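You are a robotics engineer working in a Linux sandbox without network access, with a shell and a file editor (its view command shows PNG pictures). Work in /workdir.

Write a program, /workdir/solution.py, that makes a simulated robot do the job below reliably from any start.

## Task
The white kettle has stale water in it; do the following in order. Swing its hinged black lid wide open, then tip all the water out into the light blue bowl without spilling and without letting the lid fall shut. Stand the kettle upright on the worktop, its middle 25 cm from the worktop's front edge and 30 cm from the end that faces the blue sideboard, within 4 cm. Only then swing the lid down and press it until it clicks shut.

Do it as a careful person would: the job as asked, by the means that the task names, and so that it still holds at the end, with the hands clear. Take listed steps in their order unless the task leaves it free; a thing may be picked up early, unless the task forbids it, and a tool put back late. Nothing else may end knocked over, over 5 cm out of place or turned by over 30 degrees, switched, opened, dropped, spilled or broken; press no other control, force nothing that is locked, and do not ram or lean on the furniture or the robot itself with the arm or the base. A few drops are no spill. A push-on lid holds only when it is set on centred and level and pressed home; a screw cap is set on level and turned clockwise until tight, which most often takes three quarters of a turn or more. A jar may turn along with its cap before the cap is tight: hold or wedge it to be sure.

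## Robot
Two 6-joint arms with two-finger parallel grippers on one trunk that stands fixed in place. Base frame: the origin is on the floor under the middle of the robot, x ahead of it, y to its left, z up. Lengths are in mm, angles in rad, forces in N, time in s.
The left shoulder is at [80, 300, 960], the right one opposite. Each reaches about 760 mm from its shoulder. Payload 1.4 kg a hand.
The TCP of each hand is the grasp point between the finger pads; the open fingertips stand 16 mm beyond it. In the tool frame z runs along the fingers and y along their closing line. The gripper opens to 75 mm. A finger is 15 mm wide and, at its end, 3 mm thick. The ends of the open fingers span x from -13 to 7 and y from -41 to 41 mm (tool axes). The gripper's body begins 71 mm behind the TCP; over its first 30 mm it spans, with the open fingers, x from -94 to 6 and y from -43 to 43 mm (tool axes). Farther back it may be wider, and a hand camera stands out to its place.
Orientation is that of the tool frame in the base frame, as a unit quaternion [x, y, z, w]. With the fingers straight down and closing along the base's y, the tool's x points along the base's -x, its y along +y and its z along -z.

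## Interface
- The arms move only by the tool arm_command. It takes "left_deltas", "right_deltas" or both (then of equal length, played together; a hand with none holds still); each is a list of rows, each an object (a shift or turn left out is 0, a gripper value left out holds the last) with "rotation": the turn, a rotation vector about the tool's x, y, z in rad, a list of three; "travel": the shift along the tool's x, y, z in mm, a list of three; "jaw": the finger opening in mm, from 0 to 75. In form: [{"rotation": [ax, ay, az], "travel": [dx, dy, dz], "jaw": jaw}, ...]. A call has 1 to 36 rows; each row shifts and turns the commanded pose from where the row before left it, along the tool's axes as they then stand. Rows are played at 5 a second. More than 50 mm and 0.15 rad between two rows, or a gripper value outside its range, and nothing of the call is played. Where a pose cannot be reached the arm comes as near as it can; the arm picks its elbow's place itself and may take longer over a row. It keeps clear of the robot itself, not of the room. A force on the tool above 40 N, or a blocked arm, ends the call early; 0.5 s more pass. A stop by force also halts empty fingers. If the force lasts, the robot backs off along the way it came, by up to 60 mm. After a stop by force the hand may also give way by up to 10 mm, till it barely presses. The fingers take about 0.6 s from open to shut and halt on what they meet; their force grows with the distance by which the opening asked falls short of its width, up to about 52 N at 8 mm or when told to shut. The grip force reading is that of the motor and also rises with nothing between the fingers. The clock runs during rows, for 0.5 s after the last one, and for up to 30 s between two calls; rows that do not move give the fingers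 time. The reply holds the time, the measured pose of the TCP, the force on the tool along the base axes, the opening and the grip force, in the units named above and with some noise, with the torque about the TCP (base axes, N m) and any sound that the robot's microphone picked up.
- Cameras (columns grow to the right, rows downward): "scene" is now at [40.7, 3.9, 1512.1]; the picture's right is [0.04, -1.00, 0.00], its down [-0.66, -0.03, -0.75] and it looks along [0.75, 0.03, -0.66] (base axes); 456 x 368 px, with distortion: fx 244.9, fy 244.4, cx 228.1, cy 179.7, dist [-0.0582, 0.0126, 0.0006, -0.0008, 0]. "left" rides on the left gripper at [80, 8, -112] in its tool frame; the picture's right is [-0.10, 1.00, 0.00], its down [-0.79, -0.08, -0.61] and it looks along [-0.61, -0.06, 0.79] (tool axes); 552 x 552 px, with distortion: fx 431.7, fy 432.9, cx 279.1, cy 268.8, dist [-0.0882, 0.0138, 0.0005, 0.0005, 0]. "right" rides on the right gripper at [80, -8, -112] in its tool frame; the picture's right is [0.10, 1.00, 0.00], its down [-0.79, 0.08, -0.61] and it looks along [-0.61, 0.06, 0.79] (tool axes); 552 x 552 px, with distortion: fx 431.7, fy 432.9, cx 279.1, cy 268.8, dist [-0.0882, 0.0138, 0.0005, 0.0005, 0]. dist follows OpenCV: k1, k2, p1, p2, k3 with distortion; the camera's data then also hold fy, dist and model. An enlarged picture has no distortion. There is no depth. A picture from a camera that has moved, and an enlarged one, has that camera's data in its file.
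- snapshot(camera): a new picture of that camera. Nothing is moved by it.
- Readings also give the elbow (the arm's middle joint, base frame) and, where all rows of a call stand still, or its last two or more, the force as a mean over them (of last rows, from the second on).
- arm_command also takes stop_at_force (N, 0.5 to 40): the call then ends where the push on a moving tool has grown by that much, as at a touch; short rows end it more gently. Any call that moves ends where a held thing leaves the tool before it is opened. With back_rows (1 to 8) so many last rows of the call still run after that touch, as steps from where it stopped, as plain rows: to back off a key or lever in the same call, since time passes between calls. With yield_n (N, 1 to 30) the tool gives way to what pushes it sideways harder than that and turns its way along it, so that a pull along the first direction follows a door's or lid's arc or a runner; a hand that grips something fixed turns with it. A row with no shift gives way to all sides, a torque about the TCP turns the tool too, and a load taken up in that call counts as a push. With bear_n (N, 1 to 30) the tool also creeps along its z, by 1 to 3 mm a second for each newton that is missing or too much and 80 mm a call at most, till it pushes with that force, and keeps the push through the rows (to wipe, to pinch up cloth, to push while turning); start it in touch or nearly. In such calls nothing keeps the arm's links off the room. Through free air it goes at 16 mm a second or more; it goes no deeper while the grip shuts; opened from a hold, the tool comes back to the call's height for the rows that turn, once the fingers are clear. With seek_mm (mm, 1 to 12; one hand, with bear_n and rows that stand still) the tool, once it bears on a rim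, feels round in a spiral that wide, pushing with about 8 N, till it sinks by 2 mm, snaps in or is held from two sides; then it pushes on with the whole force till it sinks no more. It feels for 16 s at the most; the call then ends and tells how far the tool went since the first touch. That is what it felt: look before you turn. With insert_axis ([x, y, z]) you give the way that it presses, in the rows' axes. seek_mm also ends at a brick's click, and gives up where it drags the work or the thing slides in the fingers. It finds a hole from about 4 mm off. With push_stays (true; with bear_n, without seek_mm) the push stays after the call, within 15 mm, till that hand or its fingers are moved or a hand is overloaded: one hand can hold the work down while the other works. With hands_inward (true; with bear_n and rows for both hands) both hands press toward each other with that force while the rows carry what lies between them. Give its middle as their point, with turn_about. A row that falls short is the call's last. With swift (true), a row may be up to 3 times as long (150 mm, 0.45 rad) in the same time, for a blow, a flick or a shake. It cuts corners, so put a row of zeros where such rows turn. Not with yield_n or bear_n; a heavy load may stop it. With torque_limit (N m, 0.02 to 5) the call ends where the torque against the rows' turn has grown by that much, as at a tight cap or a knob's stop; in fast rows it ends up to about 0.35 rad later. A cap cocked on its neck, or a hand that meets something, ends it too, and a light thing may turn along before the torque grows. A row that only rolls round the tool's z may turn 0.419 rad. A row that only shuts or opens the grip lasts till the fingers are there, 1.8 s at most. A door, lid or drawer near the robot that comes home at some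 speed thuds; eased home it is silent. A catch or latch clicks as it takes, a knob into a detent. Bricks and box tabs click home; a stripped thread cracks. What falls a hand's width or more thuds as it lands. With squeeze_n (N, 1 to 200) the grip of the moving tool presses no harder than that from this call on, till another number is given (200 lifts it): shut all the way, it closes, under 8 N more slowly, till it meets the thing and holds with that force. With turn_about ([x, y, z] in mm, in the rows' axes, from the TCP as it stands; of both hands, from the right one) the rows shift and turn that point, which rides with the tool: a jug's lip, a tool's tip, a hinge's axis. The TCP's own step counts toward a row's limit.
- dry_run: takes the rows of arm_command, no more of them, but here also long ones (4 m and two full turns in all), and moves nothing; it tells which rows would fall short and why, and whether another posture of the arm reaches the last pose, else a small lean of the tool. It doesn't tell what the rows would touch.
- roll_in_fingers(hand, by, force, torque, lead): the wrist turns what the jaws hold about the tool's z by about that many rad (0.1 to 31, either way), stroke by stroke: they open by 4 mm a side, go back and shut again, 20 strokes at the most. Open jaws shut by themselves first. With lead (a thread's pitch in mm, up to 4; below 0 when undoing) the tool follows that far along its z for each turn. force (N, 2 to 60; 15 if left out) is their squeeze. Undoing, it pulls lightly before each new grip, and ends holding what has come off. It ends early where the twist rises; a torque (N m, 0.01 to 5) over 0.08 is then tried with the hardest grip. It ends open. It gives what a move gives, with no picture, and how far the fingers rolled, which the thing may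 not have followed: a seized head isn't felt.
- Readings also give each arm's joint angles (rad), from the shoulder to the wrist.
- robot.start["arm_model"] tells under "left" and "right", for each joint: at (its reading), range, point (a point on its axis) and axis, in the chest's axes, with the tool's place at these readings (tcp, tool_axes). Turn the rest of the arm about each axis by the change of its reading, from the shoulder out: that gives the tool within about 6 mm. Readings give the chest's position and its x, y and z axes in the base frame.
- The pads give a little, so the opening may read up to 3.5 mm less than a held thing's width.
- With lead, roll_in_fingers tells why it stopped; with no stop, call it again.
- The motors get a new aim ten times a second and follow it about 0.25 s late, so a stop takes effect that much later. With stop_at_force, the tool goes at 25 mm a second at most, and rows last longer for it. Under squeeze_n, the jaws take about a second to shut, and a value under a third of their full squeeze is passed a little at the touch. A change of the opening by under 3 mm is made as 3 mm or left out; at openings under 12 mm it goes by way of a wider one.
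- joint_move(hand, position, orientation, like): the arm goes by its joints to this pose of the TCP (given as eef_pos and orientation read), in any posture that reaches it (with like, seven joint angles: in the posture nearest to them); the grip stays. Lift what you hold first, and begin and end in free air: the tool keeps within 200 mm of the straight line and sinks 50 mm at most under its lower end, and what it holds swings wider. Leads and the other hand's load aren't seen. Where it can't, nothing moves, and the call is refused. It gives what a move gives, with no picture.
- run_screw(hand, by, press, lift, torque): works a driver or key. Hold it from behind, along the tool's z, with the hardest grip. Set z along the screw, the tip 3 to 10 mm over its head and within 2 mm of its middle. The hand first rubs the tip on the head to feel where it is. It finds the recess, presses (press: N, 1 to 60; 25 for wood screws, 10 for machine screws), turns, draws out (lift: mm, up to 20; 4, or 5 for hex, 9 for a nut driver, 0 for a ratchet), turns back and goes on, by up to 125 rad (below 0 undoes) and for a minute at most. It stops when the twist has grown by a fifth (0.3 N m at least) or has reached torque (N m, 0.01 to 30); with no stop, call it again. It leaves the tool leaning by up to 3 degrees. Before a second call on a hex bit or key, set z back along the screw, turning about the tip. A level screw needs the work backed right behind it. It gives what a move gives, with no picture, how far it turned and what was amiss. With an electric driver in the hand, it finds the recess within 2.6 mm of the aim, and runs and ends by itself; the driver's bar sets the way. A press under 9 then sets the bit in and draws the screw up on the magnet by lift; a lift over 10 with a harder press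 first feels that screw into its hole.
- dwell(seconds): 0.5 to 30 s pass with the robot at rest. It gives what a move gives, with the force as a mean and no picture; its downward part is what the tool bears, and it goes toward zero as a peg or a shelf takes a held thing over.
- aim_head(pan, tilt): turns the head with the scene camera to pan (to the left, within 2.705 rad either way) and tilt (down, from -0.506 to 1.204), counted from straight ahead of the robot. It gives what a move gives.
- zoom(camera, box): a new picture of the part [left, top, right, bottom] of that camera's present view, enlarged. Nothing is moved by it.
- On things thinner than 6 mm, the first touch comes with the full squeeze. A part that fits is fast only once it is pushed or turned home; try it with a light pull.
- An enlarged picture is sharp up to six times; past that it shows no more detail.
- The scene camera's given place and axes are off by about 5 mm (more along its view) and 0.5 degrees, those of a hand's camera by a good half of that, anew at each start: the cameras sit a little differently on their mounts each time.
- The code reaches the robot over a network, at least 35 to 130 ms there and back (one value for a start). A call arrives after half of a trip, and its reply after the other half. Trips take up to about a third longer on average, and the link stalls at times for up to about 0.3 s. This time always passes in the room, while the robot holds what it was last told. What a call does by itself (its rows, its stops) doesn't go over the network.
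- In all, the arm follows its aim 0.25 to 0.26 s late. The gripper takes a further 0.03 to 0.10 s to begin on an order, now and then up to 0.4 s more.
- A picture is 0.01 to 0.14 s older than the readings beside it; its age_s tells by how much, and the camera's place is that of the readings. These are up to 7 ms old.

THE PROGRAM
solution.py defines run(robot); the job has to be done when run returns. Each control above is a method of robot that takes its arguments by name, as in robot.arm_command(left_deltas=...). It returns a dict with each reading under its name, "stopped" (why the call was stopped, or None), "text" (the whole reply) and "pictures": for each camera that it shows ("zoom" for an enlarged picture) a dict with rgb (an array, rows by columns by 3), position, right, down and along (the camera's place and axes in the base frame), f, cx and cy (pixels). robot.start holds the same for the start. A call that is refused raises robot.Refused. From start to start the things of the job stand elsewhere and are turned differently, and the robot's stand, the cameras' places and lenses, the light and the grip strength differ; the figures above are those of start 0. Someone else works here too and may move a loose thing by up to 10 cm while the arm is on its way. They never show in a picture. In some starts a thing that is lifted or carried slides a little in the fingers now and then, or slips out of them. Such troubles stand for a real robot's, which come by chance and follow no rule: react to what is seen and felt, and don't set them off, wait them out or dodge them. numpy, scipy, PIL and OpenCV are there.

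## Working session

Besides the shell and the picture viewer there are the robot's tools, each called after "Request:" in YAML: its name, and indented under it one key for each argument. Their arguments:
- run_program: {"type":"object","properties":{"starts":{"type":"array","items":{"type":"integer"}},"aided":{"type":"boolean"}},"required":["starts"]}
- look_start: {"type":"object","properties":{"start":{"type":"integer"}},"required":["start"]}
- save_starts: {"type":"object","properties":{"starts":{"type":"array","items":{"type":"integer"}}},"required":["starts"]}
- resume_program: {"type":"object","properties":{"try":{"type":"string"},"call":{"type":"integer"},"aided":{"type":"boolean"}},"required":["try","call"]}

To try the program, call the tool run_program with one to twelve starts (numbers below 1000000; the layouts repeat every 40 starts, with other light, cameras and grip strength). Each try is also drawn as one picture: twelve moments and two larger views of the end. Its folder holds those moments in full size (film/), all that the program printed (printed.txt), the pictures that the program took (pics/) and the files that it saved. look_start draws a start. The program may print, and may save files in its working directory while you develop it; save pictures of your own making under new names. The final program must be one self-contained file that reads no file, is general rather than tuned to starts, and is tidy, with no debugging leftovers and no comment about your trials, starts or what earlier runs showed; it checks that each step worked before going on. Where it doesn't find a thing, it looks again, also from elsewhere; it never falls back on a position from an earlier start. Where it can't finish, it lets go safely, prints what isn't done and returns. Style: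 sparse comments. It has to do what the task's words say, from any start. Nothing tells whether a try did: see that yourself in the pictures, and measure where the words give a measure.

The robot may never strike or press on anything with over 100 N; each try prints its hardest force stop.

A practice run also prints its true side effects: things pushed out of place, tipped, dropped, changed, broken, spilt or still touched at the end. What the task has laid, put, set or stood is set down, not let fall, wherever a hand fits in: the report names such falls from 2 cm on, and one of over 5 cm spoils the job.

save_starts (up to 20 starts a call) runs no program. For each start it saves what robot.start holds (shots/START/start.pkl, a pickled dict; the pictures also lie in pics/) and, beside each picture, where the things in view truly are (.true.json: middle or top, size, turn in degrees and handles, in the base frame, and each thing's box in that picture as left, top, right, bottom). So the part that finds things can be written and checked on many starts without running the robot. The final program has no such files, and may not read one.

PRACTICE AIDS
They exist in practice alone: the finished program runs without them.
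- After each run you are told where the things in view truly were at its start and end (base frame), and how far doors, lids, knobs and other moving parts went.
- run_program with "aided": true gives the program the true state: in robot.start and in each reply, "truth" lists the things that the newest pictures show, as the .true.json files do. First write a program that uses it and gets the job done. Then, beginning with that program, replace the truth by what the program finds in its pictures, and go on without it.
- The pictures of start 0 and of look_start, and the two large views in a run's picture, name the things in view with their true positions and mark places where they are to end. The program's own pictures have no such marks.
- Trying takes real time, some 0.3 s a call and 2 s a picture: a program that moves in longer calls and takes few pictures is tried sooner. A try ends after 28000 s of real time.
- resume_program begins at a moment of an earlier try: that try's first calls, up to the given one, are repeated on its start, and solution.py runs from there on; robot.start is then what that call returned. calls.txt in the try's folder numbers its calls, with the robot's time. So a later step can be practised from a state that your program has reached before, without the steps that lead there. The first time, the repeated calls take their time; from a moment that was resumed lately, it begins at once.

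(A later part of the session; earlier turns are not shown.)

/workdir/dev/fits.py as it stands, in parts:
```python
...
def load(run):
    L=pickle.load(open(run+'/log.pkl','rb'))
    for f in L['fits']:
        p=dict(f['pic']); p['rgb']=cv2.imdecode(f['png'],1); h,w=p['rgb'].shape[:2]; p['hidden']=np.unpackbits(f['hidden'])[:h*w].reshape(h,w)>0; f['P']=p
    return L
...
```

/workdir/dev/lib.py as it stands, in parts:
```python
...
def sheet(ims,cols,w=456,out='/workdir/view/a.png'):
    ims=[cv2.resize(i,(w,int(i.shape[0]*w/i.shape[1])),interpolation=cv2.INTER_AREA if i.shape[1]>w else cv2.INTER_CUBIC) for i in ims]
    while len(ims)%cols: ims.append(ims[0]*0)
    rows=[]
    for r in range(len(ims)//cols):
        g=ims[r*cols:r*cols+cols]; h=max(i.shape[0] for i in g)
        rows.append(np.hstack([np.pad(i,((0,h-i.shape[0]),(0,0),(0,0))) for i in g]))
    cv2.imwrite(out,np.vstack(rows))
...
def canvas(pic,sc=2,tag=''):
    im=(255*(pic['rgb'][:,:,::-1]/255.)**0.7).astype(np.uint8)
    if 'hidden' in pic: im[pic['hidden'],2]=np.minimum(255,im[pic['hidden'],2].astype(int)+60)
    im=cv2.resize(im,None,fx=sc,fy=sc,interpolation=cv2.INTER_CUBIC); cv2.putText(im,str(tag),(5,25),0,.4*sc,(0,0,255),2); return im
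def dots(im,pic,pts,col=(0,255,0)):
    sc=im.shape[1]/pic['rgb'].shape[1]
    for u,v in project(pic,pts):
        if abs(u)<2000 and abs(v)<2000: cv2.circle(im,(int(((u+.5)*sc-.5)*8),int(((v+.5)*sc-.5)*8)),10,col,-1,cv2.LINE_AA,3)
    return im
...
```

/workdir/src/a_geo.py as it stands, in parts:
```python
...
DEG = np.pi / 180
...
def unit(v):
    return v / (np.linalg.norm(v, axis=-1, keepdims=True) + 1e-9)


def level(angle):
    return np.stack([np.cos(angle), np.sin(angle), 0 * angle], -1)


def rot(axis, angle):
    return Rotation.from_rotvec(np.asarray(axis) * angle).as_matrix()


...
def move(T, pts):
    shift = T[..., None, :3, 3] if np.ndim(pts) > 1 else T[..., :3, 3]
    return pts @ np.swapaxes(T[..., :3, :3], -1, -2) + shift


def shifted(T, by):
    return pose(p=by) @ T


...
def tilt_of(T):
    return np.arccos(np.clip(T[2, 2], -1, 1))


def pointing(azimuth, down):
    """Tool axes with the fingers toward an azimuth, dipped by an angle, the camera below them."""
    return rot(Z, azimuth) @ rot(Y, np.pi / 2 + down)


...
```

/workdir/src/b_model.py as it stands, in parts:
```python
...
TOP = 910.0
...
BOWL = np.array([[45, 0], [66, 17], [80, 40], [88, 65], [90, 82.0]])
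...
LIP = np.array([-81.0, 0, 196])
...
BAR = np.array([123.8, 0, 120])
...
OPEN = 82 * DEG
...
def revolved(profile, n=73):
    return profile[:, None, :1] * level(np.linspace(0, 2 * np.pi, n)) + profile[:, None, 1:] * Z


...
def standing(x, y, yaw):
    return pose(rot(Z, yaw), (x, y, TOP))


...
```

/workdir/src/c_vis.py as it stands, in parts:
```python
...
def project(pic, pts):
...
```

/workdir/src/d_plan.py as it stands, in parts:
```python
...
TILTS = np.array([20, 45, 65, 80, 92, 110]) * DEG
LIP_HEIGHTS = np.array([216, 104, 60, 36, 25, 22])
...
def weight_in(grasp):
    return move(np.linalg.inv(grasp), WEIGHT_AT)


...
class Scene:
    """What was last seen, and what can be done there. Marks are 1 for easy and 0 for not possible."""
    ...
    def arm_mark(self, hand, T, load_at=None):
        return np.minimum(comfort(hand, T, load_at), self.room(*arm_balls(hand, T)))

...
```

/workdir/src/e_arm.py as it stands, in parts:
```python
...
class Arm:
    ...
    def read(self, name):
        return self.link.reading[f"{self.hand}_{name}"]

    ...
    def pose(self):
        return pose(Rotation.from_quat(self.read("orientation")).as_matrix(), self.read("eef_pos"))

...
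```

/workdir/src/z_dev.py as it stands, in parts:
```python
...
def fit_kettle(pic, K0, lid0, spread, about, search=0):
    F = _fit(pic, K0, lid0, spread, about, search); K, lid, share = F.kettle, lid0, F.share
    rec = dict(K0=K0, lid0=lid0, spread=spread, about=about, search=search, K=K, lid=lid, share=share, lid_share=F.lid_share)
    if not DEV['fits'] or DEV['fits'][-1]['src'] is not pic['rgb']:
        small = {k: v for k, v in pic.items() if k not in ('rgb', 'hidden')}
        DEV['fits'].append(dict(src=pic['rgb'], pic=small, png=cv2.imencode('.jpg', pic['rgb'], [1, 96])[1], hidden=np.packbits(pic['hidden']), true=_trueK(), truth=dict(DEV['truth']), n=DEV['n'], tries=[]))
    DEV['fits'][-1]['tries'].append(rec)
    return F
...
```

```bash
cd /workdir && cat /tmp/h6.py; cat /tmp/t7.py; cat dev/fits.py; cat dev/mkexp.py; ls runs | tail -12; grep -v '^   #' runs/025_start0/printed.txt | cut -c1-220
```

```text
exec(open('/workdir/dev/fits.py').read().split("if __name__")[0])
for r in sys.argv[1:]:
    L=load(glob.glob('/workdir/runs/'+r+'*')[0])
    for i,f in enumerate(L['fits']):
        t=f['tries'][0]
        if t['search'] not in (15,45): continue
        b=max(f['tries'],key=lambda t:t['share']); T=f['true']
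        F=fit_kettle(f['P'],T,t['lid'],t['spread'],t['about'],15)
        e=lambda K:f"{(move(K,LIP)-move(T,LIP)).round()} {np.degrees(Rotation.from_matrix(K[:3,:3]@T[:3,:3].T).as_rotvec()).round()}"
        print(r,i,'tilt',round(tilt_of(T)/DEG),'logged %.2f'%b['share'],e(b['K']),' from true %.2f'%F.share,e(F.kettle))
exec(open('/workdir/dev/lib.py').read())
L=pickle.load(open('/workdir/dev/layouts.pkl','rb'))
def G(b,p,d=23,z=92,p0=15):
    R=rot(Y,-4*DEG)@pointing((90+b)*DEG,p0*DEG); g=pose(R,np.array([126,0,z])+d*R[:,2])
    c=np.array([124,0,117.]); S=rot(R[:,1],(p-p0)*DEG); return pose(S,c-S@c)@g
bowls=[(545,-112),(534,-206),(551,-278),(661,-86),(654,-160),(673,-303),(722,-153),(721,-295),(781,-139),(774,-199),(762,-255)]
print(' '*18,bowls)
for b in (0,8,14,20):
  for p in (15,0):
    g=G(b,p); row=[]
    for B in bowls:
        sc=Scene(pose(p=(430 if B[0]<680 else 480,400,TOP)),np.r_[B,TOP],standing(600,100,0),OPEN); best=None
        opts=np.array(list(itertools.product(np.arange(40,150,7.5)*DEG,np.array([33])*DEG,(0,22))))
        K=np.array([[pouring(sc.bowl,*o,t*DEG) for t in (20,45,65,85,106)] for o in opts])
        m=sc.arm_mark('right',K@g,weight_in(g)).min(1); i=np.argmax(m.clip(max=1)-opts[:,2]/200)
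        row.append(f"{m[i]:4.1f}@{opts[i,0]/DEG:3.0f},{opts[i,2]:2.0f}")
    print(b,p,round(float(-np.degrees(np.arcsin(g[2,2])))),'|',' '.join(row))
exec(open('/workdir/dev/lib.py').read())
def load(run):
    L=pickle.load(open(run+'/log.pkl','rb'))
    for f in L['fits']:
        p=dict(f['pic']); p['rgb']=cv2.imdecode(f['png'],1); h,w=p['rgb'].shape[:2]; p['hidden']=np.unpackbits(f['hidden'])[:h*w].reshape(h,w)>0; f['P']=p
    return L
if __name__=='__main__':
    ims=[]
    for a in sys.argv[3:]:
        run,idx=a.split(':'); L=load(glob.glob('/workdir/runs/'+run+'*')[0])
        for i in idx.split(','):
            f=L['fits'][int(i)]; t=max(f['tries'],key=lambda t:t['share'])
            im=canvas(f['P'],2,f"{run} {i} n{f['n']} {t['share']:.2f} lid{t['lid']/DEG:.0f}"); draw(im,f['P'],t['K'],t['lid']); ims.append(im)
            print(run,i,f['n'],[(round(t['share'],2),round(t['lid0']/DEG),round(t['lid']/DEG),round(yaw_of(t['K'])/DEG)) for t in f['tries']],f['truth'].get('kettle lid',{}).get('now'))
    sheet(ims,int(sys.argv[1]),int(sys.argv[2]))
"""mkexp.py RUN CALL EXPFILE : solution.py = src + state of the arms at that call + experiment"""
import sys,re,pickle,glob,numpy as np
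run,call,exp=sys.argv[1],int(sys.argv[2]),sys.argv[3]
L=pickle.load(open(run+'/log.pkl','rb'))
nums=[int(m) for m in re.findall(r'^   #(\d+) ',open(run+'/printed.txt').read(),re.M)]
st={}
for n,m in zip(nums,L['moves']):
    if n<=call: st[m['h']]={k:np.array(m[k]).tolist() for k in ('aim','cmd','load','load_at')}
src=''.join(open(f).read() for f in sorted(glob.glob('/workdir/src/[a-z]_*.py')))
src+=f'''
STATE={st!r}
def resumed(robot):
    job=Job(robot); DEV['n']={call}
    for t in robot.start.get('truth',[]): DEV['truth'][t['name']]=t
    for h,s in STATE.items():
        a=job.arms[h]; a.aim,a.command,a.load,a.load_at=np.array(s['aim']),np.array(s['cmd']),s['load'],np.array(s['load_at'])
        a.trim=inverse(h,a.command)[0]-inverse(h,a.aim)[0]+a.load*sag(h,a.aim,a.load_at)
    job.turn_head(VIEWS[0]) if False else None
    job.view=VIEWS[0]; job.turn_head(VIEWS[0])
    return job
def lidinfo(arm=None):
    K=_trueK(); g=-K[2,:3]; a=82*DEG; out=f"TRUE tilt {{tilt_of(K)/DEG:.0f}} lean {{np.degrees(np.arctan2(g[1],-g[0])):.0f}} tau {{-g[0]*np.sin(a)-g[2]*np.cos(a):.3f}} lid {{DEV['truth']['kettle lid']['now']}}"
    if arm: z=(np.linalg.inv(K)@arm.pose)[:3,2]; out+=f" beta {{np.degrees(np.arctan2(z[1],z[0]))%360-90:.1f}} pitch {{-np.degrees(np.arcsin(z[2])):.1f}}"
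    print(out); return DEV['truth']['kettle lid']['now']
'''+open(exp).read().replace('def run(','def _run(')
open('/workdir/solution.py','w').write(src)
020_start21
021_start0
021_start13
021_start63
021_start7
022_start13
023_start0
024_start13
025_start0
025_start13
026_start0
027_start0
  find_worktop [433. 469.] score 0.73 0.0
  find_bowl [ 556. -194.] score 0.61 [549.0, -199.0, 951.0]
LOOK K(587,296,0 y6 t0) lid 0 shares [0.6, 0.59, 0.53] goal [683. 169.] off 152 ready -1.34 | true (585,284,0 y7 t0) lid -0.0
TWIST left(560,241,0 y-91 t0)
  sight shares [0.84, 0.83, 0.8] moved [  1 -14   2][-4  0  0]
  sight shares [0.86, 0.85, 0.84] moved [-1  0  3][0 0 0]
  find_bowl [ 557. -194.] score 0.62 [549.0, -199.0, 951.0]
LOOK K(585,249,0 y-86 t0) lid 0 shares [0.76, 0.57, 0.55] goal [683. 169.] off 118 ready -0.37 | true (579,236,0 y-86 t0) lid -0.0
TWIST left(555,219,0 y-110 t0)
  sight shares [0.85, 0.84, 0.82] moved [-12 -20  20][ 0 -2 -2]
  sight shares [0.81, 0.79, 0.76] moved [ 1  1 -1][0 0 0]
  find_bowl [ 557. -194.] score 0.61 [549.0, -199.0, 951.0]
LOOK K(566,219,0 y-110 t0) lid 0 shares [0.83, 0.6, 0.6] goal [683. 169.] off 127 ready 1.00 | true (559,205,0 y-110 t0) lid -0.0
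OPEN_LID 
  sight shares [0.81, 0.8, 0.79] moved [-12 -21  21][ 0 -2 -2]
  sight shares [0.77, 0.77, 0.76] moved [ 1  3 -2][0 0 0]
  find_bowl [ 557. -194.] score 0.61 [549.0, -199.0, 951.0]
LOOK K(566,216,0 y-113 t0) lid 82 shares [0.76, 0.76, 0.76] goal [683. 169.] off 127 ready 0.99 | true (559,202,0 y-114 t0) lid 82.0
POUR 
TAKE_UP 
  sight shares [0.76, 0.74, 0.72] moved [ -2 -19  12][3 0 0]
  sight shares [0.7, 0.61, 0.6] moved [1 0 1][ 0  0 -1]
  watch K(583,216,13 y-119 t3) lip-bowl [ 67. 470. 212.] shares [0.74] ls 0.74 moved [ 27 -14  16][ 3  1 -6] | true (581,203,3 y-119 t3) err [-2 10 12][ 1 -1  1] lid 82.0
  watch K(545,207,33 y-116 t12) lip-bowl [ 62. 479. 215.] shares [0.72, 0.57, 0.57] ls 0.47 moved [ -2   2 -32][-3 13  2] | true (544,195,20 y-119 t15) err [-12  10  19][ 2 -3  3] lid 81.7
  watch K(564,215,124 y-121 t2) lip-bowl [ 55. 481. 318.] shares [0.72] ls 0.72 moved [ 4  1 -2][ 0  2 -2] | true (566,205,111 y-122 t4) err [-9  9 16][ 1 -2  2] lid 81.8
  find_bowl [ 557. -195.] score 0.81 [549.0, -199.0, 951.0]
  plan_pour [122.5  36.    0. ] 109.0
  watch K(564,-363,132 y-94 t21) lip-bowl [ 27. -24. 286.] shares [0.78, 0.67, 0.42] ls 0.19 moved [ 17  -7 -12][-4 14 -4] | true (562,-372,128 y-95 t22) err [0 7 6][1 0 1] lid 81.5
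  find_bowl [ 556. -195.] score 0.76 [549.0, -199.0, 951.0]
  watch K(622,-390,90 y-102 t40) lip-bowl [ 18. -19. 197.] shares [0.56] ls 0.48 moved [ 4 -1  0][ 0 -1 -1] | true (619,-400,87 y-103 t41) err [2 8 5][1 0 1] lid 81.3
  find_bowl [ 556. -195.] score 0.74 [549.0, -199.0, 951.0]
  watch K(625,-403,69 y-104 t53) lip-bowl [  4. -15. 130.] shares [0.58] ls 0.55 moved [-1  0  3][1 0 0] | true (624,-411,65 y-104 t54) err [1 8 6][1 0 0] lid 81.1
  find_bowl [ 555. -193.] score 0.73 [549.0, -198.0, 951.0]
  watch K(624,-400,99 y-112 t66) lip-bowl [-10. -10. 114.] shares [0.56] ls 0.57 moved [-11   5   4][1 3 1] | true (623,-405,92 y-111 t66) err [3 6 5][ 0 -1 -1] lid 81.0
  find_bowl [ 553. -181.] score 0.69 [547.0, -186.0, 951.0]
  watch K(633,-399,131 y-128 t79) lip-bowl [  0. -23. 103.] shares [0.8] ls 0.81 moved [-8  5  1][1 2 1] | true (636,-409,130 y-131 t80) err [-4 10  6][1 1 0] lid 81.0
  watch K(638,-404,208 y-154 t95) lip-bowl [ 27. -35. 128.] shares [0.77] ls 0.76 moved [ 5 -2  4][ 0 -2  0] | true (636,-413,203 y-155 t96) err [0 9 6][0 0 1] lid 81.1
  watch K(627,-396,203 y-158 t98) lip-bowl [ 16. -32. 112.] shares [0.74] ls 0.76 moved [-2  1  0][0 0 0] | true (626,-406,198 y-160 t98) err [-1 11  7][1 0 1] lid 81.1
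  watch K(622,-386,215 y-165 t103) lip-bowl [ 14. -31. 107.] shares [0.76] ls 0.74 moved [-1  1  1][0 0 0] | true (620,-395,209 y-166 t103) err [0 9 6][0 0 1] lid 81.1
  watch K(615,-378,232 y-172 t109) lip-bowl [ 15. -33. 106.] shares [0.75] ls 0.68 moved [-1 -1  1][0 0 0] | true (614,-387,227 y-173 t110) err [-1 10  6][0 0 1] lid 81.2
  watch K(591,-344,129 y-93 t21) lip-bowl [  7. -26. 288.] shares [0.73] ls 0.76 moved [ -8   6 -10][-1  1  2] | true (591,-354,123 y-95 t22) err [-3  7  8][1 0 2] lid 81.4
STAND_DOWN (543,289,0 y-100 t0) 
  watch K(525,292,122 y-101 t3) lip-bowl [-18. 560. 315.] shares [0.76] ls 0.67 moved [-6 11 -9][-2 -1 -1] | true (529,281,109 y-101 t4) err [-8  6 15][ 1 -1  1] lid 81.8
  watch K(541,290,35 y-100 t0) lip-bowl [  3. 551. 231.] shares [0.73] ls 0.64 moved [-1  1 -1][0 0 0] | true (544,278,22 y-100 t2) err [-6  7 15][ 1 -1  0] lid 81.8
  watch K(544,290,20 y-100 t1) lip-bowl [  3. 549. 217.] shares [0.72] ls 0.64 moved [0 0 0][0 0 0] | true (546,278,8 y-101 t1) err [-7  8 14][ 1 -1  1] lid 81.8
  find_bowl [ 553. -179.] score 0.62 [546.0, -184.0, 951.0]
LOOK K(547,296,0 y-98 t0) lid 82 shares [0.76, 0.75, 0.75] goal [683. 169.] off 178 ready -0.93 | true (542,281,0 y-99 t0) lid 82.0
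CARRY 
TAKE_UP 
  sight shares [0.86, 0.85, 0.85] moved [-11 -15  13][-1 -3 -2]
  sight shares [0.71, 0.7, 0.69] moved [-2  2 -3][0 0 0]
  watch K(533,299,14 y-94 t5) lip-bowl [ -5. 547. 214.] shares [0.55] ls 0.63 moved [-10  -8  18][4 3 4] | true (548,276,0 y-92 t0) err [-2 11 18][ 4  3 -2] lid 82.0
  watch K(536,296,31 y-92 t1) lip-bowl [-18. 554. 227.] shares [0.61] ls 0.64 moved [-6 -3 -1][ 0 -1  1] | true (547,276,15 y-92 t3) err [-10   9  21][3 0 0] lid 81.8
STAND_DOWN (685,183,0 y-100 t0) 
  watch K(533,291,30 y-91 t1) lip-bowl [-20. 553. 225.] shares [0.7] ls 0.68 moved [-2 -1 -2][-1  1  2] | true (547,276,15 y-92 t3) err [-12   8  19][2 1 2] lid 81.8
  watch K(692,181,33 y-101 t2) lip-bowl [150. 444. 228.] shares [0.59] ls 0.64 moved [ 4  2 -4][-1 -1 -1] | true (697,166,18 y-101 t3) err [-8  8 18][ 2 -1  0] lid 81.8
  watch K(689,182,20 y-101 t0) lip-bowl [151. 440. 216.] shares [0.56] ls 0.63 moved [2 0 0][0 0 0] | true (693,165,5 y-100 t2) err [-6  9 18][ 2 -1  0] lid 81.8
  find_bowl [ 553. -179.] score 0.62 [546.0, -184.0, 951.0]
LOOK K(701,181,0 y-100 t0) lid 82 shares [0.74, 0.73, 0.63] goal [683. 169.] off 16 ready -1.14 | true (692,168,0 y-101 t0) lid 81.8
SHUT_LID 
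  sight shares [0.81, 0.79, 0.79] moved [-16 -16  13][-1 -1 -1]
  sight shares [0.73, 0.73, 0.71] moved [ 1  3 -2][0 0 0]
  find_bowl [ 553. -179.] score 0.63 [546.0, -184.0, 951.0]
LOOK K(706,178,0 y-99 t0) lid 0 shares [0.77, 0.76, 0.59] goal [683. 169.] off 21 ready -1.14 | true (696,165,0 y-100 t0) lid -0.0
Done: the kettle is empty, stands on its place, and its lid has clicked shut.
```

```bash
cd /workdir && cat > /tmp/h7.py <<'EOF'
exec(open('/workdir/dev/fits.py').read().split("if __name__")[0])
for r in sys.argv[1:]:
    L=load(glob.glob('/workdir/runs/'+r+'*')[0])
    for i,f in enumerate(L['fits']):
        t=f['tries'][0]
        if t['search'] not in (15,45): continue
        b=max(f['tries'],key=lambda t:t['share']); T=f['true']; P=f['P']
        e=lambda K:f"{(move(K,100*Z)-move(T,100*Z)).round().astype(int)}{np.degrees(Rotation.from_matrix(K[:3,:3]@T[:3,:3].T).as_rotvec()).round().astype(int)}"
        F=fit_kettle(P,T,t['lid'],t['spread'],t['about'],15)
        K=b['K']; mid=move(K,100*Z); ray=unit(mid-P['position'])
        out=''
        t0=time.time()
        for off in (-18,0,18):
            G=fit_kettle(P,shifted(K,ray*off),t['lid'],t['spread'],t['about'],0)
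            out+=f" | {G.share:.2f} {e(G.kettle):26s}"
        print(r,f"{i:2d}",'t%3d'%round(tilt_of(T)/DEG),'log %.2f'%b['share'],f"{e(b['K']):26s}",'true %.2f'%F.share,f"{e(F.kettle):24s}",out,'%.1f'%(time.time()-t0))
EOF
python3 /tmp/h7.py 025_start0 025_start13
```

```text
025_start0 12 t  3 log 0.74 [ 0 11 10][ 1 -1  1]       true 0.73 [ 2 10  8][1 0 0]         | 0.64 [-12   7  23][ 1 -4  2]    | 0.75 [ 1 11 10][ 1 -1  1]       | 0.73 [12 16 -3][0 2 1]          0.4
025_start0 13 t 15 log 0.72 [-4 10 14][ 2 -3  3]       true 0.73 [-1  9  9][0 0 1]         | 0.62 [-13   6  24][ 2 -5  2]    | 0.73 [-4  9 13][ 1 -2  1]       | 0.58 [ 3 13  5][0 1 3]          0.4
025_start0 14 t  4 log 0.72 [-4  9 14][ 1 -2  2]       true 0.73 [-2  9 11][0 0 0]         | 0.55 [-16   4  22][ 1 -4  3]    | 0.72 [-4  9 13][ 1 -1  1]       | 0.63 [ 8 16 10][ 2 -1  0]       0.4
025_start0 15 t 22 log 0.78 [2 8 5][1 0 1]             true 0.77 [2 7 4][1 0 1]            | 0.70 [-6 13 11][ 0 -2  2]       | 0.78 [2 7 5][1 0 1]             | 0.70 [10  2 -2][2 2 1]          0.4
025_start0 16 t 41 log 0.56 [3 8 4][1 0 1]             true 0.65 [5 7 3][ 2  0 -1]         | 0.62 [-9 16 14][ 0 -1  1]       | 0.67 [2 9 5][1 0 0]             | 0.49 [13  1 -6][1 1 0]          0.3
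025_start0 17 t 54 log 0.58 [1 8 5][1 0 0]             true 0.67 [2 2 3][-1  1 -2]         | 0.63 [-10  14  15][0 0 0]       | 0.67 [0 8 6][0 0 0]             | 0.48 [16 -4 -4][-1 -1 -1]       0.3
025_start0 18 t 66 log 0.56 [1 6 6][ 0 -1 -1]          true 0.58 [2 3 3][ 0  0 -1]         | 0.50 [-12  15  15][ 1  0 -1]    | 0.59 [-2  8  7][ 0  0 -1]       | 0.44 [10  2 -5][1 1 0]          0.4
025_start0 19 t 80 log 0.80 [-3 10  4][1 1 0]          true 0.76 [0 6 1][0 1 0]            | 0.83 [-11  19  12][2 1 2]       | 0.83 [-4 11  3][1 2 0]          | 0.72 [ 8 -1 -6][ 0  2 -2]       0.4
025_start0 20 t 96 log 0.77 [1 9 5][0 0 1]             true 0.74 [3 7 4][0 0 1]            | 0.75 [-11  17  13][2 0 2]       | 0.77 [0 9 5][1 0 1]             | 0.66 [12  0 -2][-1 -1  0]       0.3
025_start0 21 t 98 log 0.74 [ 1 10  6][1 0 1]          true 0.72 [3 8 4][1 0 0]            | 0.69 [-11  18  14][3 0 2]       | 0.74 [ 0 10  6][1 0 1]          | 0.64 [11  2 -1][ 0 -1 -1]       0.4
025_start0 22 t103 log 0.76 [1 9 6][0 0 1]             true 0.73 [2 7 5][0 0 1]            | 0.67 [-12  17  14][3 1 2]       | 0.77 [0 9 6][0 0 1]             | 0.65 [10  1 -1][-2 -1  0]       0.4
025_start0 23 t110 log 0.75 [0 9 6][0 0 1]             true 0.75 [2 8 4][0 0 0]            | 0.70 [-11  16  12][3 2 2]       | 0.76 [-1  9  6][1 0 1]          | 0.70 [8 4 1][-1 -1  0]          0.4
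025_start0 24 t 22 log 0.73 [0 8 6][1 0 2]             true 0.71 [2 7 5][1 0 1]            | 0.74 [-9 15 13][ 0 -2  2]       | 0.75 [0 9 7][1 0 2]             | 0.77 [ 9  3 -1][2 2 2]          0.4
025_start0 25 t  4 log 0.76 [-5  8 13][ 1 -1  1]       true 0.77 [-3 10 10][1 0 0]         | 0.63 [-15   3  22][ 2 -4  2]    | 0.76 [-5  9 13][ 1 -1  0]       | 0.67 [ 5 15  4][ 0  2 -1]       0.4
025_start0 26 t  2 log 0.73 [-4 10 13][ 1 -1  0]       true 0.74 [-1 11  9][1 0 0]         | 0.65 [-14   4  24][ 2 -3  2]    | 0.74 [-4 10 13][ 1 -1  0]       | 0.66 [ 5 15  2][0 1 0]          0.4
025_start0 27 t  1 log 0.72 [-4 10 12][ 1 -1  1]       true 0.72 [-1 11  8][1 0 0]         | 0.64 [-15   4  24][ 2 -3  2]    | 0.71 [-4 10 12][ 1 -1  1]       | 0.74 [ 5 15  1][0 1 1]          0.4
025_start0 31 t  0 log 0.55 [-9 17 13][ 4  3 -2]       true 0.57 [2 4 3][-2  0  0]         | 0.59 [-25   9  25][4 1 0]       | 0.60 [-10  16  15][ 4  2 -1]    | 0.67 [ 5 23  5][ 3  3 -1]       0.4
025_start0 32 t  3 log 0.61 [-10  14  16][3 0 0]       true 0.63 [ 1 10  8][0 0 0]         | 0.54 [-28   5  24][3 1 2]       | 0.65 [-10  13  16][3 0 0]       | 0.70 [ 5 21  7][ 3  0 -1]       0.4
025_start0 33 t  3 log 0.70 [-12  11  15][2 1 2]       true 0.68 [-4 11  9][1 1 1]         | 0.72 [-28   2  22][2 2 3]       | 0.71 [-12  11  14][2 2 2]       | 0.71 [ 3 19  6][2 2 0]          0.4
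025_start0 34 t  3 log 0.59 [-6 12 15][ 2 -1  0]       true 0.58 [3 8 8][0 0 0]            | 0.59 [-22   8  22][ 2 -2  0]    | 0.59 [-6 12 15][ 2 -1  0]       | 0.59 [11 15  8][ 2 -1 -1]       0.4
025_start0 35 t  2 log 0.56 [-5 12 15][ 2 -1  0]       true 0.49 [4 4 6][-1  0 -1]         | 0.59 [-21   9  22][ 2 -1  0]    | 0.56 [-5 12 15][ 2 -1  0]       | 0.61 [11 15  8][ 2 -1 -1]       0.4
025_start13  9 t  2 log 0.67 [-8  0  9][ 0 -3  1]       true 0.69 [0 0 2][ 0 -1  1]         | 0.64 [-22  -2  21][-1 -6  2]    | 0.65 [-8 -1  9][ 0 -3  2]       | 0.68 [ 5  1 -2][ 1 -1  1]       0.3
025_start13 10 t  6 log 0.63 [-11  -1  12][ 0 -5  2]    true 0.70 [ 1 -1  0][ 0 -1  0]      | 0.57 [-24  -2  24][-1 -7  3]    | 0.63 [-10  -1  11][-1 -4  2]    | 0.70 [2 0 0][ 0 -2  1]          0.3
025_start13 11 t  6 log 0.66 [-13   1  12][ 0 -6  4]    true 0.77 [1 1 0][ 0 -1  1]         | 0.50 [-26   1  24][ 0 -9  5]    | 0.68 [-11   1  11][ 0 -5  3]    | 0.76 [1 1 0][ 0 -2  2]          0.3
025_start13 12 t 18 log 0.68 [-2  6  3][-2 -3  4]       true 0.69 [2 2 0][0 0 1]            | 0.62 [-12  13  10][-3 -5  4]    | 0.68 [-2  6  3][-1 -2  4]       | 0.74 [ 8 -2 -4][0 1 2]          0.3
025_start13 13 t 38 log 0.62 [-4  7  4][-1 -1  2]       true 0.69 [2 1 0][ 0 -1 -1]         | 0.69 [-15  15  12][-1 -3  2]    | 0.69 [-4  6  4][-1 -1  0]       | 0.69 [ 7 -2 -4][ 0  0 -1]       0.3
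025_start13 14 t 55 log 0.66 [-2  4  2][ 0 -1  1]       true 0.65 [1 2 0][0 0 0]            | 0.62 [-13  13  10][ 0 -1  2]    | 0.65 [-1  4  2][ 0 -1  1]       | 0.64 [10 -5 -7][ 0  0 -1]       0.3
025_start13 15 t 71 log 0.72 [1 6 2][ 1 -1  2]          true 0.72 [4 4 0][ 1 -1  1]         | 0.60 [-9 18 11][ 2 -3  3]       | 0.72 [2 7 1][ 1 -2  2]          | 0.69 [13 -4 -7][ 0 -1  0]       0.3
025_start13 16 t 82 log 0.80 [ 1  6 -1][1 0 1]          true 0.80 [ 0  4 -3][1 1 1]         | 0.72 [-13  16   7][2 1 3]       | 0.81 [ 0  6 -3][2 1 1]          | 0.76 [15 -5 -8][ 0 -1  0]       0.3
025_start13 17 t 92 log 0.84 [ 3  3 -1][1 0 1]          true 0.83 [3 1 0][ 0 -1  0]         | 0.72 [-9 10  8][ 1 -1  2]       | 0.83 [ 4  3 -1][ 1 -1  1]       | 0.69 [ 15  -4 -10][0 0 1]       0.3
025_start13 18 t 99 log 0.79 [ 3  1 -3][0 0 1]          true 0.79 [ 0  2 -2][0 0 1]         | 0.69 [-11  10   4][1 1 2]       | 0.80 [ 2  1 -3][0 0 1]          | 0.68 [15 -8 -9][-1 -1 -1]       0.3
025_start13 19 t103 log 0.79 [ 2  0 -2][0 0 1]          true 0.80 [ 0  2 -1][1 0 1]         | 0.72 [-11  10   5][2 1 2]       | 0.78 [ 2  0 -2][0 0 1]          | 0.73 [14 -8 -8][-1 -1 -1]       0.3
025_start13 20 t105 log 0.77 [ 3  1 -2][0 0 1]          true 0.77 [ 1  2 -1][0 0 1]         | 0.71 [-9 10  5][2 1 3]          | 0.77 [ 3  1 -2][0 0 1]          | 0.71 [14 -7 -8][-1 -1 -1]       0.3
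025_start13 21 t 20 log 0.64 [-6  9  7][-1 -4 -2]       true 0.63 [3 1 0][0 0 1]            | 0.60 [-16  16  14][-2 -5 -2]    | 0.62 [-7  9  7][-1 -4 -1]       | 0.59 [1 2 1][-1 -1  0]          0.3
025_start13 22 t  6 log 0.58 [-12   3  12][ 1 -6  1]    true 0.69 [ 2  1 -1][ 0 -1  0]      | 0.52 [-25   1  21][ 0 -9  2]    | 0.62 [-12   1  11][ 0 -6  2]    | 0.69 [0 1 1][ 0 -2  0]          0.3
025_start13 23 t  7 log 0.61 [-10   1  11][ 0 -5  1]    true 0.69 [1 0 0][ 0 -1  0]         | 0.53 [-23   0  22][ 0 -7  2]    | 0.62 [-10   0  10][ 0 -4  1]    | 0.70 [1 0 0][ 0 -1  0]          0.3
025_start13 24 t  5 log 0.65 [-9  0 10][ 0 -4  1]       true 0.74 [1 0 0][ 0 -1  0]         | 0.60 [-21  -1  21][ 0 -6  2]    | 0.66 [-9  0  9][ 0 -4  1]       | 0.74 [ 3  1 -2][ 0 -1  0]       0.3
025_start13 28 t  1 log 0.69 [-10   1  10][ 0 -3  0]    true 0.74 [0 0 0][ 0 -1  0]         | 0.67 [-22  -1  21][ 0 -6  1]    | 0.73 [-9  0  9][ 0 -3  0]       | 0.73 [ 3  0 -2][ 1 -1  0]       0.3
025_start13 29 t  3 log 0.69 [-12   0  11][ 0 -4  1]    true 0.79 [0 0 0][ 1 -1  0]         | 0.65 [-23   0  21][ 0 -7  1]    | 0.69 [-10   0  10][ 0 -4  1]    | 0.78 [ 1  1 -1][ 1 -1  0]       0.3
025_start13 30 t  3 log 0.70 [-10   0  10][ 0 -4  1]    true 0.78 [0 0 0][ 1 -1  0]         | 0.64 [-22   0  20][ 0 -7  0]    | 0.72 [-9  0  9][ 0 -4  0]       | 0.77 [ 2  1 -1][ 1 -1  0]       0.3
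025_start13 31 t  4 log 0.72 [-9  0  8][ 0 -4  0]       true 0.80 [ 1  0 -1][ 0 -1  0]      | 0.65 [-21  -1  18][ 0 -7  0]    | 0.74 [-8  0  8][ 0 -4  0]       | 0.79 [ 3  1 -2][ 0 -1  0]       0.4
025_start13 32 t  4 log 0.74 [-10   0   9][ 0 -4  0]    true 0.78 [ 0  0 -1][ 0 -1  0]      | 0.66 [-21  -1  19][ 0 -6  0]    | 0.74 [-9  0  8][ 0 -3  0]       | 0.79 [ 3  0 -2][0 0 0]          0.3
```

```bash
cd /workdir && cat > /tmp/s1.py <<'EOF'
exec(open('/workdir/dev/fits.py').read().split("if __name__")[0])
ims=[]
for a in sys.argv[1:]:
    run,idx=a.split(':'); L=load(glob.glob('/workdir/runs/'+run+'*')[0])
    for i in idx.split(','):
        f=L['fits'][int(i)]; t=max(f['tries'],key=lambda t:t['share']); K=t['K']; P=f['P']
        im=canvas(P,4,''); rim=move(K,revolved(np.array([[61.5,196.]]),73)[0]); low=rim[np.argmin(rim[:,2])]; lip=move(K,LIP)
        for p,c in ((lip,(0,0,255)),(low,(0,255,0))):
            dots(im,P,np.array([p-d*Z for d in range(0,100,20)]),c)
        u,v=(project(P,lip-30*Z)*4).astype(int); im=np.pad(im,((400,400),(400,400),(0,0)))[v+400-330:v+400+330,u+400-330:u+400+330].copy()
        g=-K[2,:3]
        cv2.putText(im,f"{run} {i} t{tilt_of(K)/DEG:.0f} ln{np.degrees(np.arctan2(g[1],-g[0])):.0f}",(5,25),0,.8,(0,0,255),2); ims.append(im)
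sheet(ims,3,520)
EOF
python3 /tmp/s1.py 025_start0:20,21,22 025_start13:17,18,19
```

```text
(no output)
```

View /workdir/view/a.png

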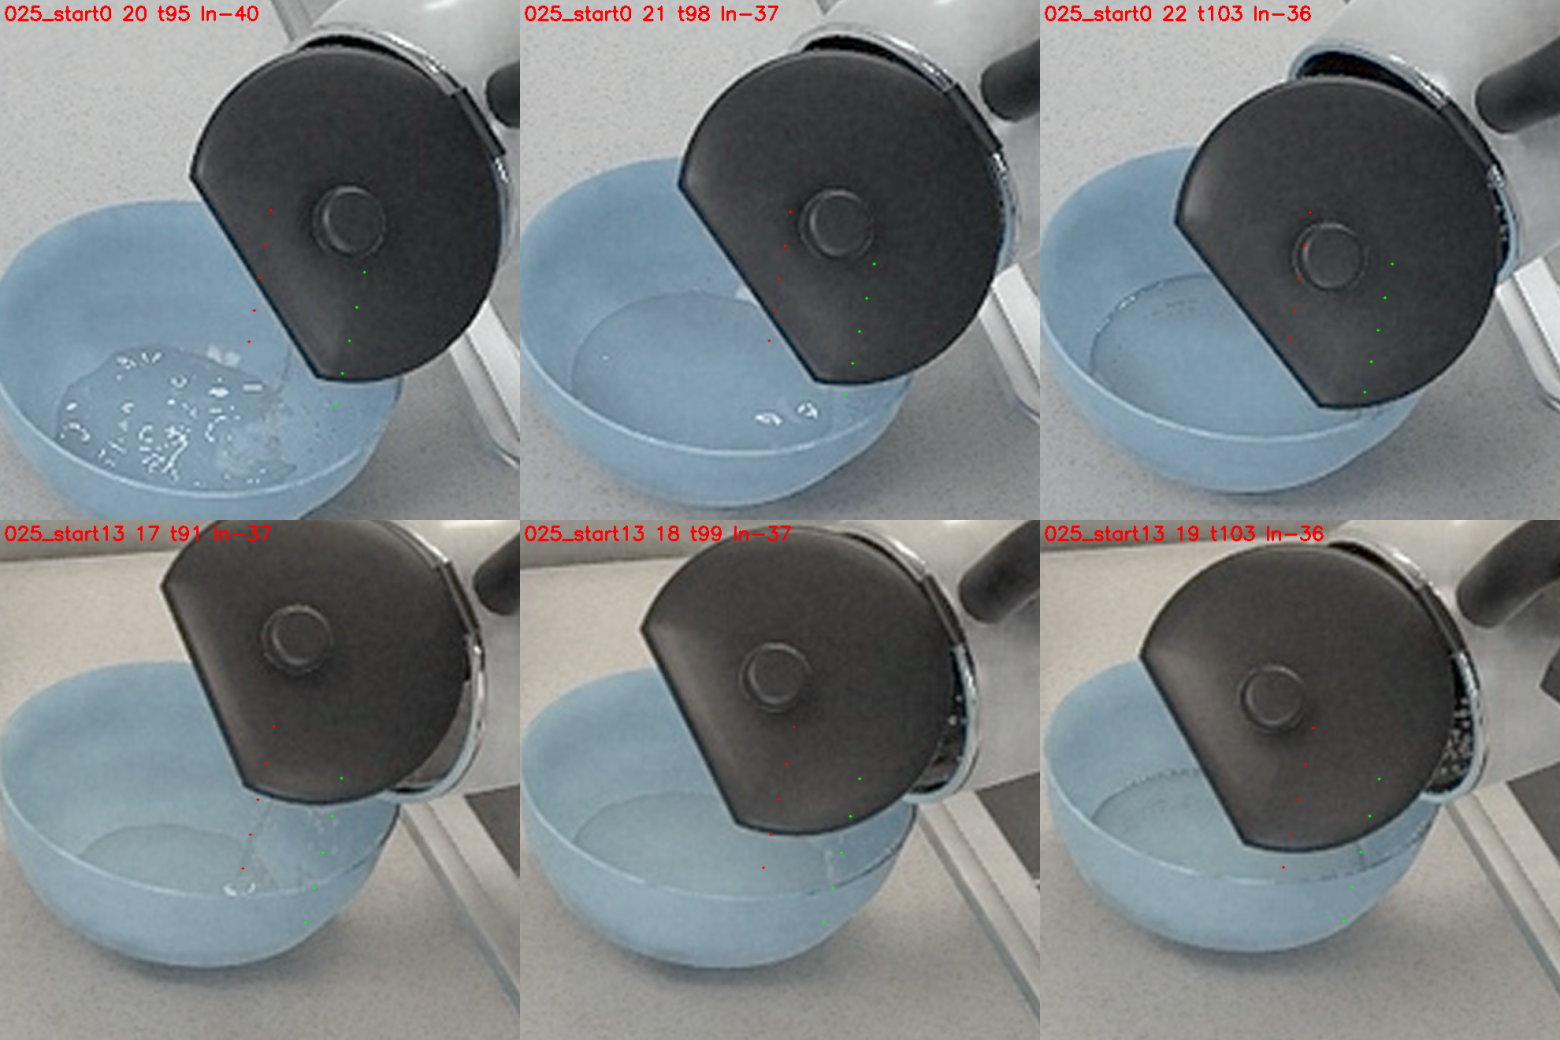

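```bash
cd /workdir && cat > /tmp/t8.py <<'EOF'
exec(open('/workdir/dev/lib.py').read())
L=pickle.load(open('/workdir/dev/layouts.pkl','rb'))
print(sorted((int(l['B'][0]),int(l['B'][1])) for l in L.values()))
def G(b,p,d=23,z=92,p0=15):
    R=rot(Y,-4*DEG)@pointing((90+b)*DEG,p0*DEG); g=pose(R,np.array([126,0,z])+d*R[:,2])
    c=np.array([124,0,117.]); S=rot(R[:,1],(p-p0)*DEG); return pose(S,c-S@c)@g
def pouring(bowl, heading, lean, aside, tilt):
    ahead = level(heading); near = np.cross(Z, ahead)
    R = rot(near, tilt) @ rot(Z, heading - lean - np.pi)
    brim = bowl + (BOWL[-1, 1] + np.interp(tilt, TILTS, LIP_HEIGHTS)) * Z - 20 * ahead + aside * near
    return pose(R, brim - R @ (196*Z - 61.5*level(lean)))
bowls=[(545,-112),(534,-206),(551,-278),(661,-86),(654,-160),(673,-303),(722,-153),(721,-295),(781,-139),(774,-199),(762,-255)]
print(' '*8,bowls)
K=pouring(np.array([600,0,TOP]),90*DEG,33*DEG,0,90*DEG); print(move(K,LIP), move(K,BAR), move(K,196*Z - 61.5*level(33*DEG)))
for aside in (0,20,35):
 for lean in (30,36):
  for b in (5,13,20):
    g=G(b,15); row=[]
    for B in bowls:
        sc=Scene(pose(p=(430 if B[0]<680 else 480,400,TOP)),np.r_[B,TOP],standing(600,100,0),OPEN); best=None
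        opts=np.array(list(itertools.product(np.arange(20,150,5)*DEG,np.array([lean])*DEG,(aside,))))
        K=np.array([[pouring(sc.bowl,*o,t*DEG) for t in (20,45,65,85,106)] for o in opts])
        m=sc.arm_mark('right',K@g,weight_in(g)).min(1); i=np.argmax(m)
        row.append(f"{m[i]:4.1f}@{opts[i,0]/DEG:3.0f}")
    print(aside,lean,f'{b:2d}','|','    '.join(row))
EOF
python3 /tmp/t8.py
```

```text
[(534, -206), (537, -143), (544, -205), (545, -221), (545, -112), (547, -226), (549, -199), (551, -278), (561, -128), (564, -171), (566, -222), (582, -182), (585, -252), (589, -136), (594, -155), (623, -221), (627, -245), (629, -177), (636, -117), (639, -210), (643, -137), (652, -195), (654, -160), (660, -111), (661, -86), (662, -234), (666, -234), (673, -303), (687, -232), (709, -234), (721, -295), (722, -153), (731, -218), (740, -222), (749, -238), (762, -255), (766, -221), (774, -199), (781, -139)]
         [(545, -112), (534, -206), (551, -278), (661, -86), (654, -160), (673, -303), (722, -153), (721, -295), (781, -139), (774, -199), (762, -255)]
[ 644.116  -20.    1012.401] [ 532.574  -96.    1184.161] [ 600.     -20.    1018.833]
0 30  5 |  0.3@110     0.2@100     0.2@ 90     0.8@115     0.8@110     0.8@100     0.3@100     0.5@ 90    -0.9@ 80    -0.5@ 85    -0.0@ 85
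0 30 13 |  1.2@130     1.1@120     1.1@110     0.5@115     0.7@110     0.7@100     0.1@100     0.4@ 90    -0.8@ 80    -0.5@ 80    -0.1@ 85
0 30 20 |  1.0@130     1.2@125     1.2@120     0.3@110     0.5@110     0.5@ 95     0.1@ 95     0.2@ 90    -0.5@ 80    -0.3@ 80    -0.2@ 80
0 36  5 | -0.7@110    -0.9@100    -0.9@ 90     0.2@125    -0.1@105    -0.1@ 95     0.5@100     0.5@ 95    -0.8@ 85    -0.3@ 85     0.0@ 85
0 36 13 |  0.3@110     0.3@100     0.2@ 90     0.8@115     0.8@110     0.8@ 95     0.4@100     0.5@ 95    -0.6@ 85    -0.3@ 85    -0.0@ 85
0 36 20 |  1.1@130     1.1@115     1.1@110     0.6@115     0.9@115     0.9@100     0.3@100     0.4@ 90    -0.4@ 85    -0.2@ 85     0.0@ 85
20 30  5 |  0.2@110     0.2@100     0.2@ 90     0.8@115     0.6@110     0.7@ 95     0.4@105     0.7@ 95    -0.4@ 90     0.0@ 90     0.2@ 90
20 30 13 |  1.1@130     1.1@115     1.1@110     0.6@115     0.9@115     0.9@100     0.3@100     0.5@ 95    -0.4@ 90    -0.1@ 90     0.1@ 90
20 30 20 |  1.2@135     1.4@130     1.4@120     0.5@115     0.7@115     0.7@100     0.2@100     0.3@ 90    -0.3@ 85    -0.2@ 85     0.0@ 85
20 36  5 | -0.8@110    -0.9@100    -0.9@ 90    -0.0@115    -0.3@105    -0.3@ 90     0.4@105     0.2@100    -0.3@ 90     0.1@ 90     0.4@ 90
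20 36 13 |  0.3@110     0.3@100     0.3@ 90     0.8@120     0.6@110     0.6@ 95     0.6@105     0.8@ 95    -0.3@ 90     0.0@ 90     0.3@ 90
20 36 20 |  1.1@125     1.2@115     1.1@110     0.8@120     1.0@115     0.9@100     0.5@105     0.6@ 95    -0.2@ 90     0.0@ 90     0.2@ 90
35 30  5 |  0.2@110     0.2@100     0.2@ 90     0.7@115     0.5@105     0.6@ 95     0.7@105     0.8@ 95    -0.2@ 95     0.1@ 95     0.3@ 90
35 30 13 |  1.1@125     1.2@115     1.1@110     0.8@120     1.0@115     0.9@100     0.5@105     0.6@ 95    -0.2@ 90    -0.0@ 90     0.2@ 90
35 30 20 |  1.2@135     1.5@130     1.4@120     0.5@115     0.7@115     0.7@100     0.4@105     0.5@ 95    -0.1@ 90     0.0@ 90     0.2@ 90
35 36  5 | -0.9@110    -0.9@100    -0.9@ 90    -0.2@110    -0.4@105    -0.4@ 90     0.3@115     0.1@105     0.1@ 95     0.4@ 95     0.6@ 95
35 36 13 |  0.3@110     0.3@100     0.3@ 90     0.7@115     0.5@105     0.5@ 95     0.7@110     0.9@100     0.0@ 95     0.3@ 95     0.6@ 95
35 36 20 |  1.1@125     1.2@115     1.1@105     0.9@120     1.0@120     1.1@105     0.5@105     0.7@100     0.0@ 95     0.3@ 95     0.4@ 95
```

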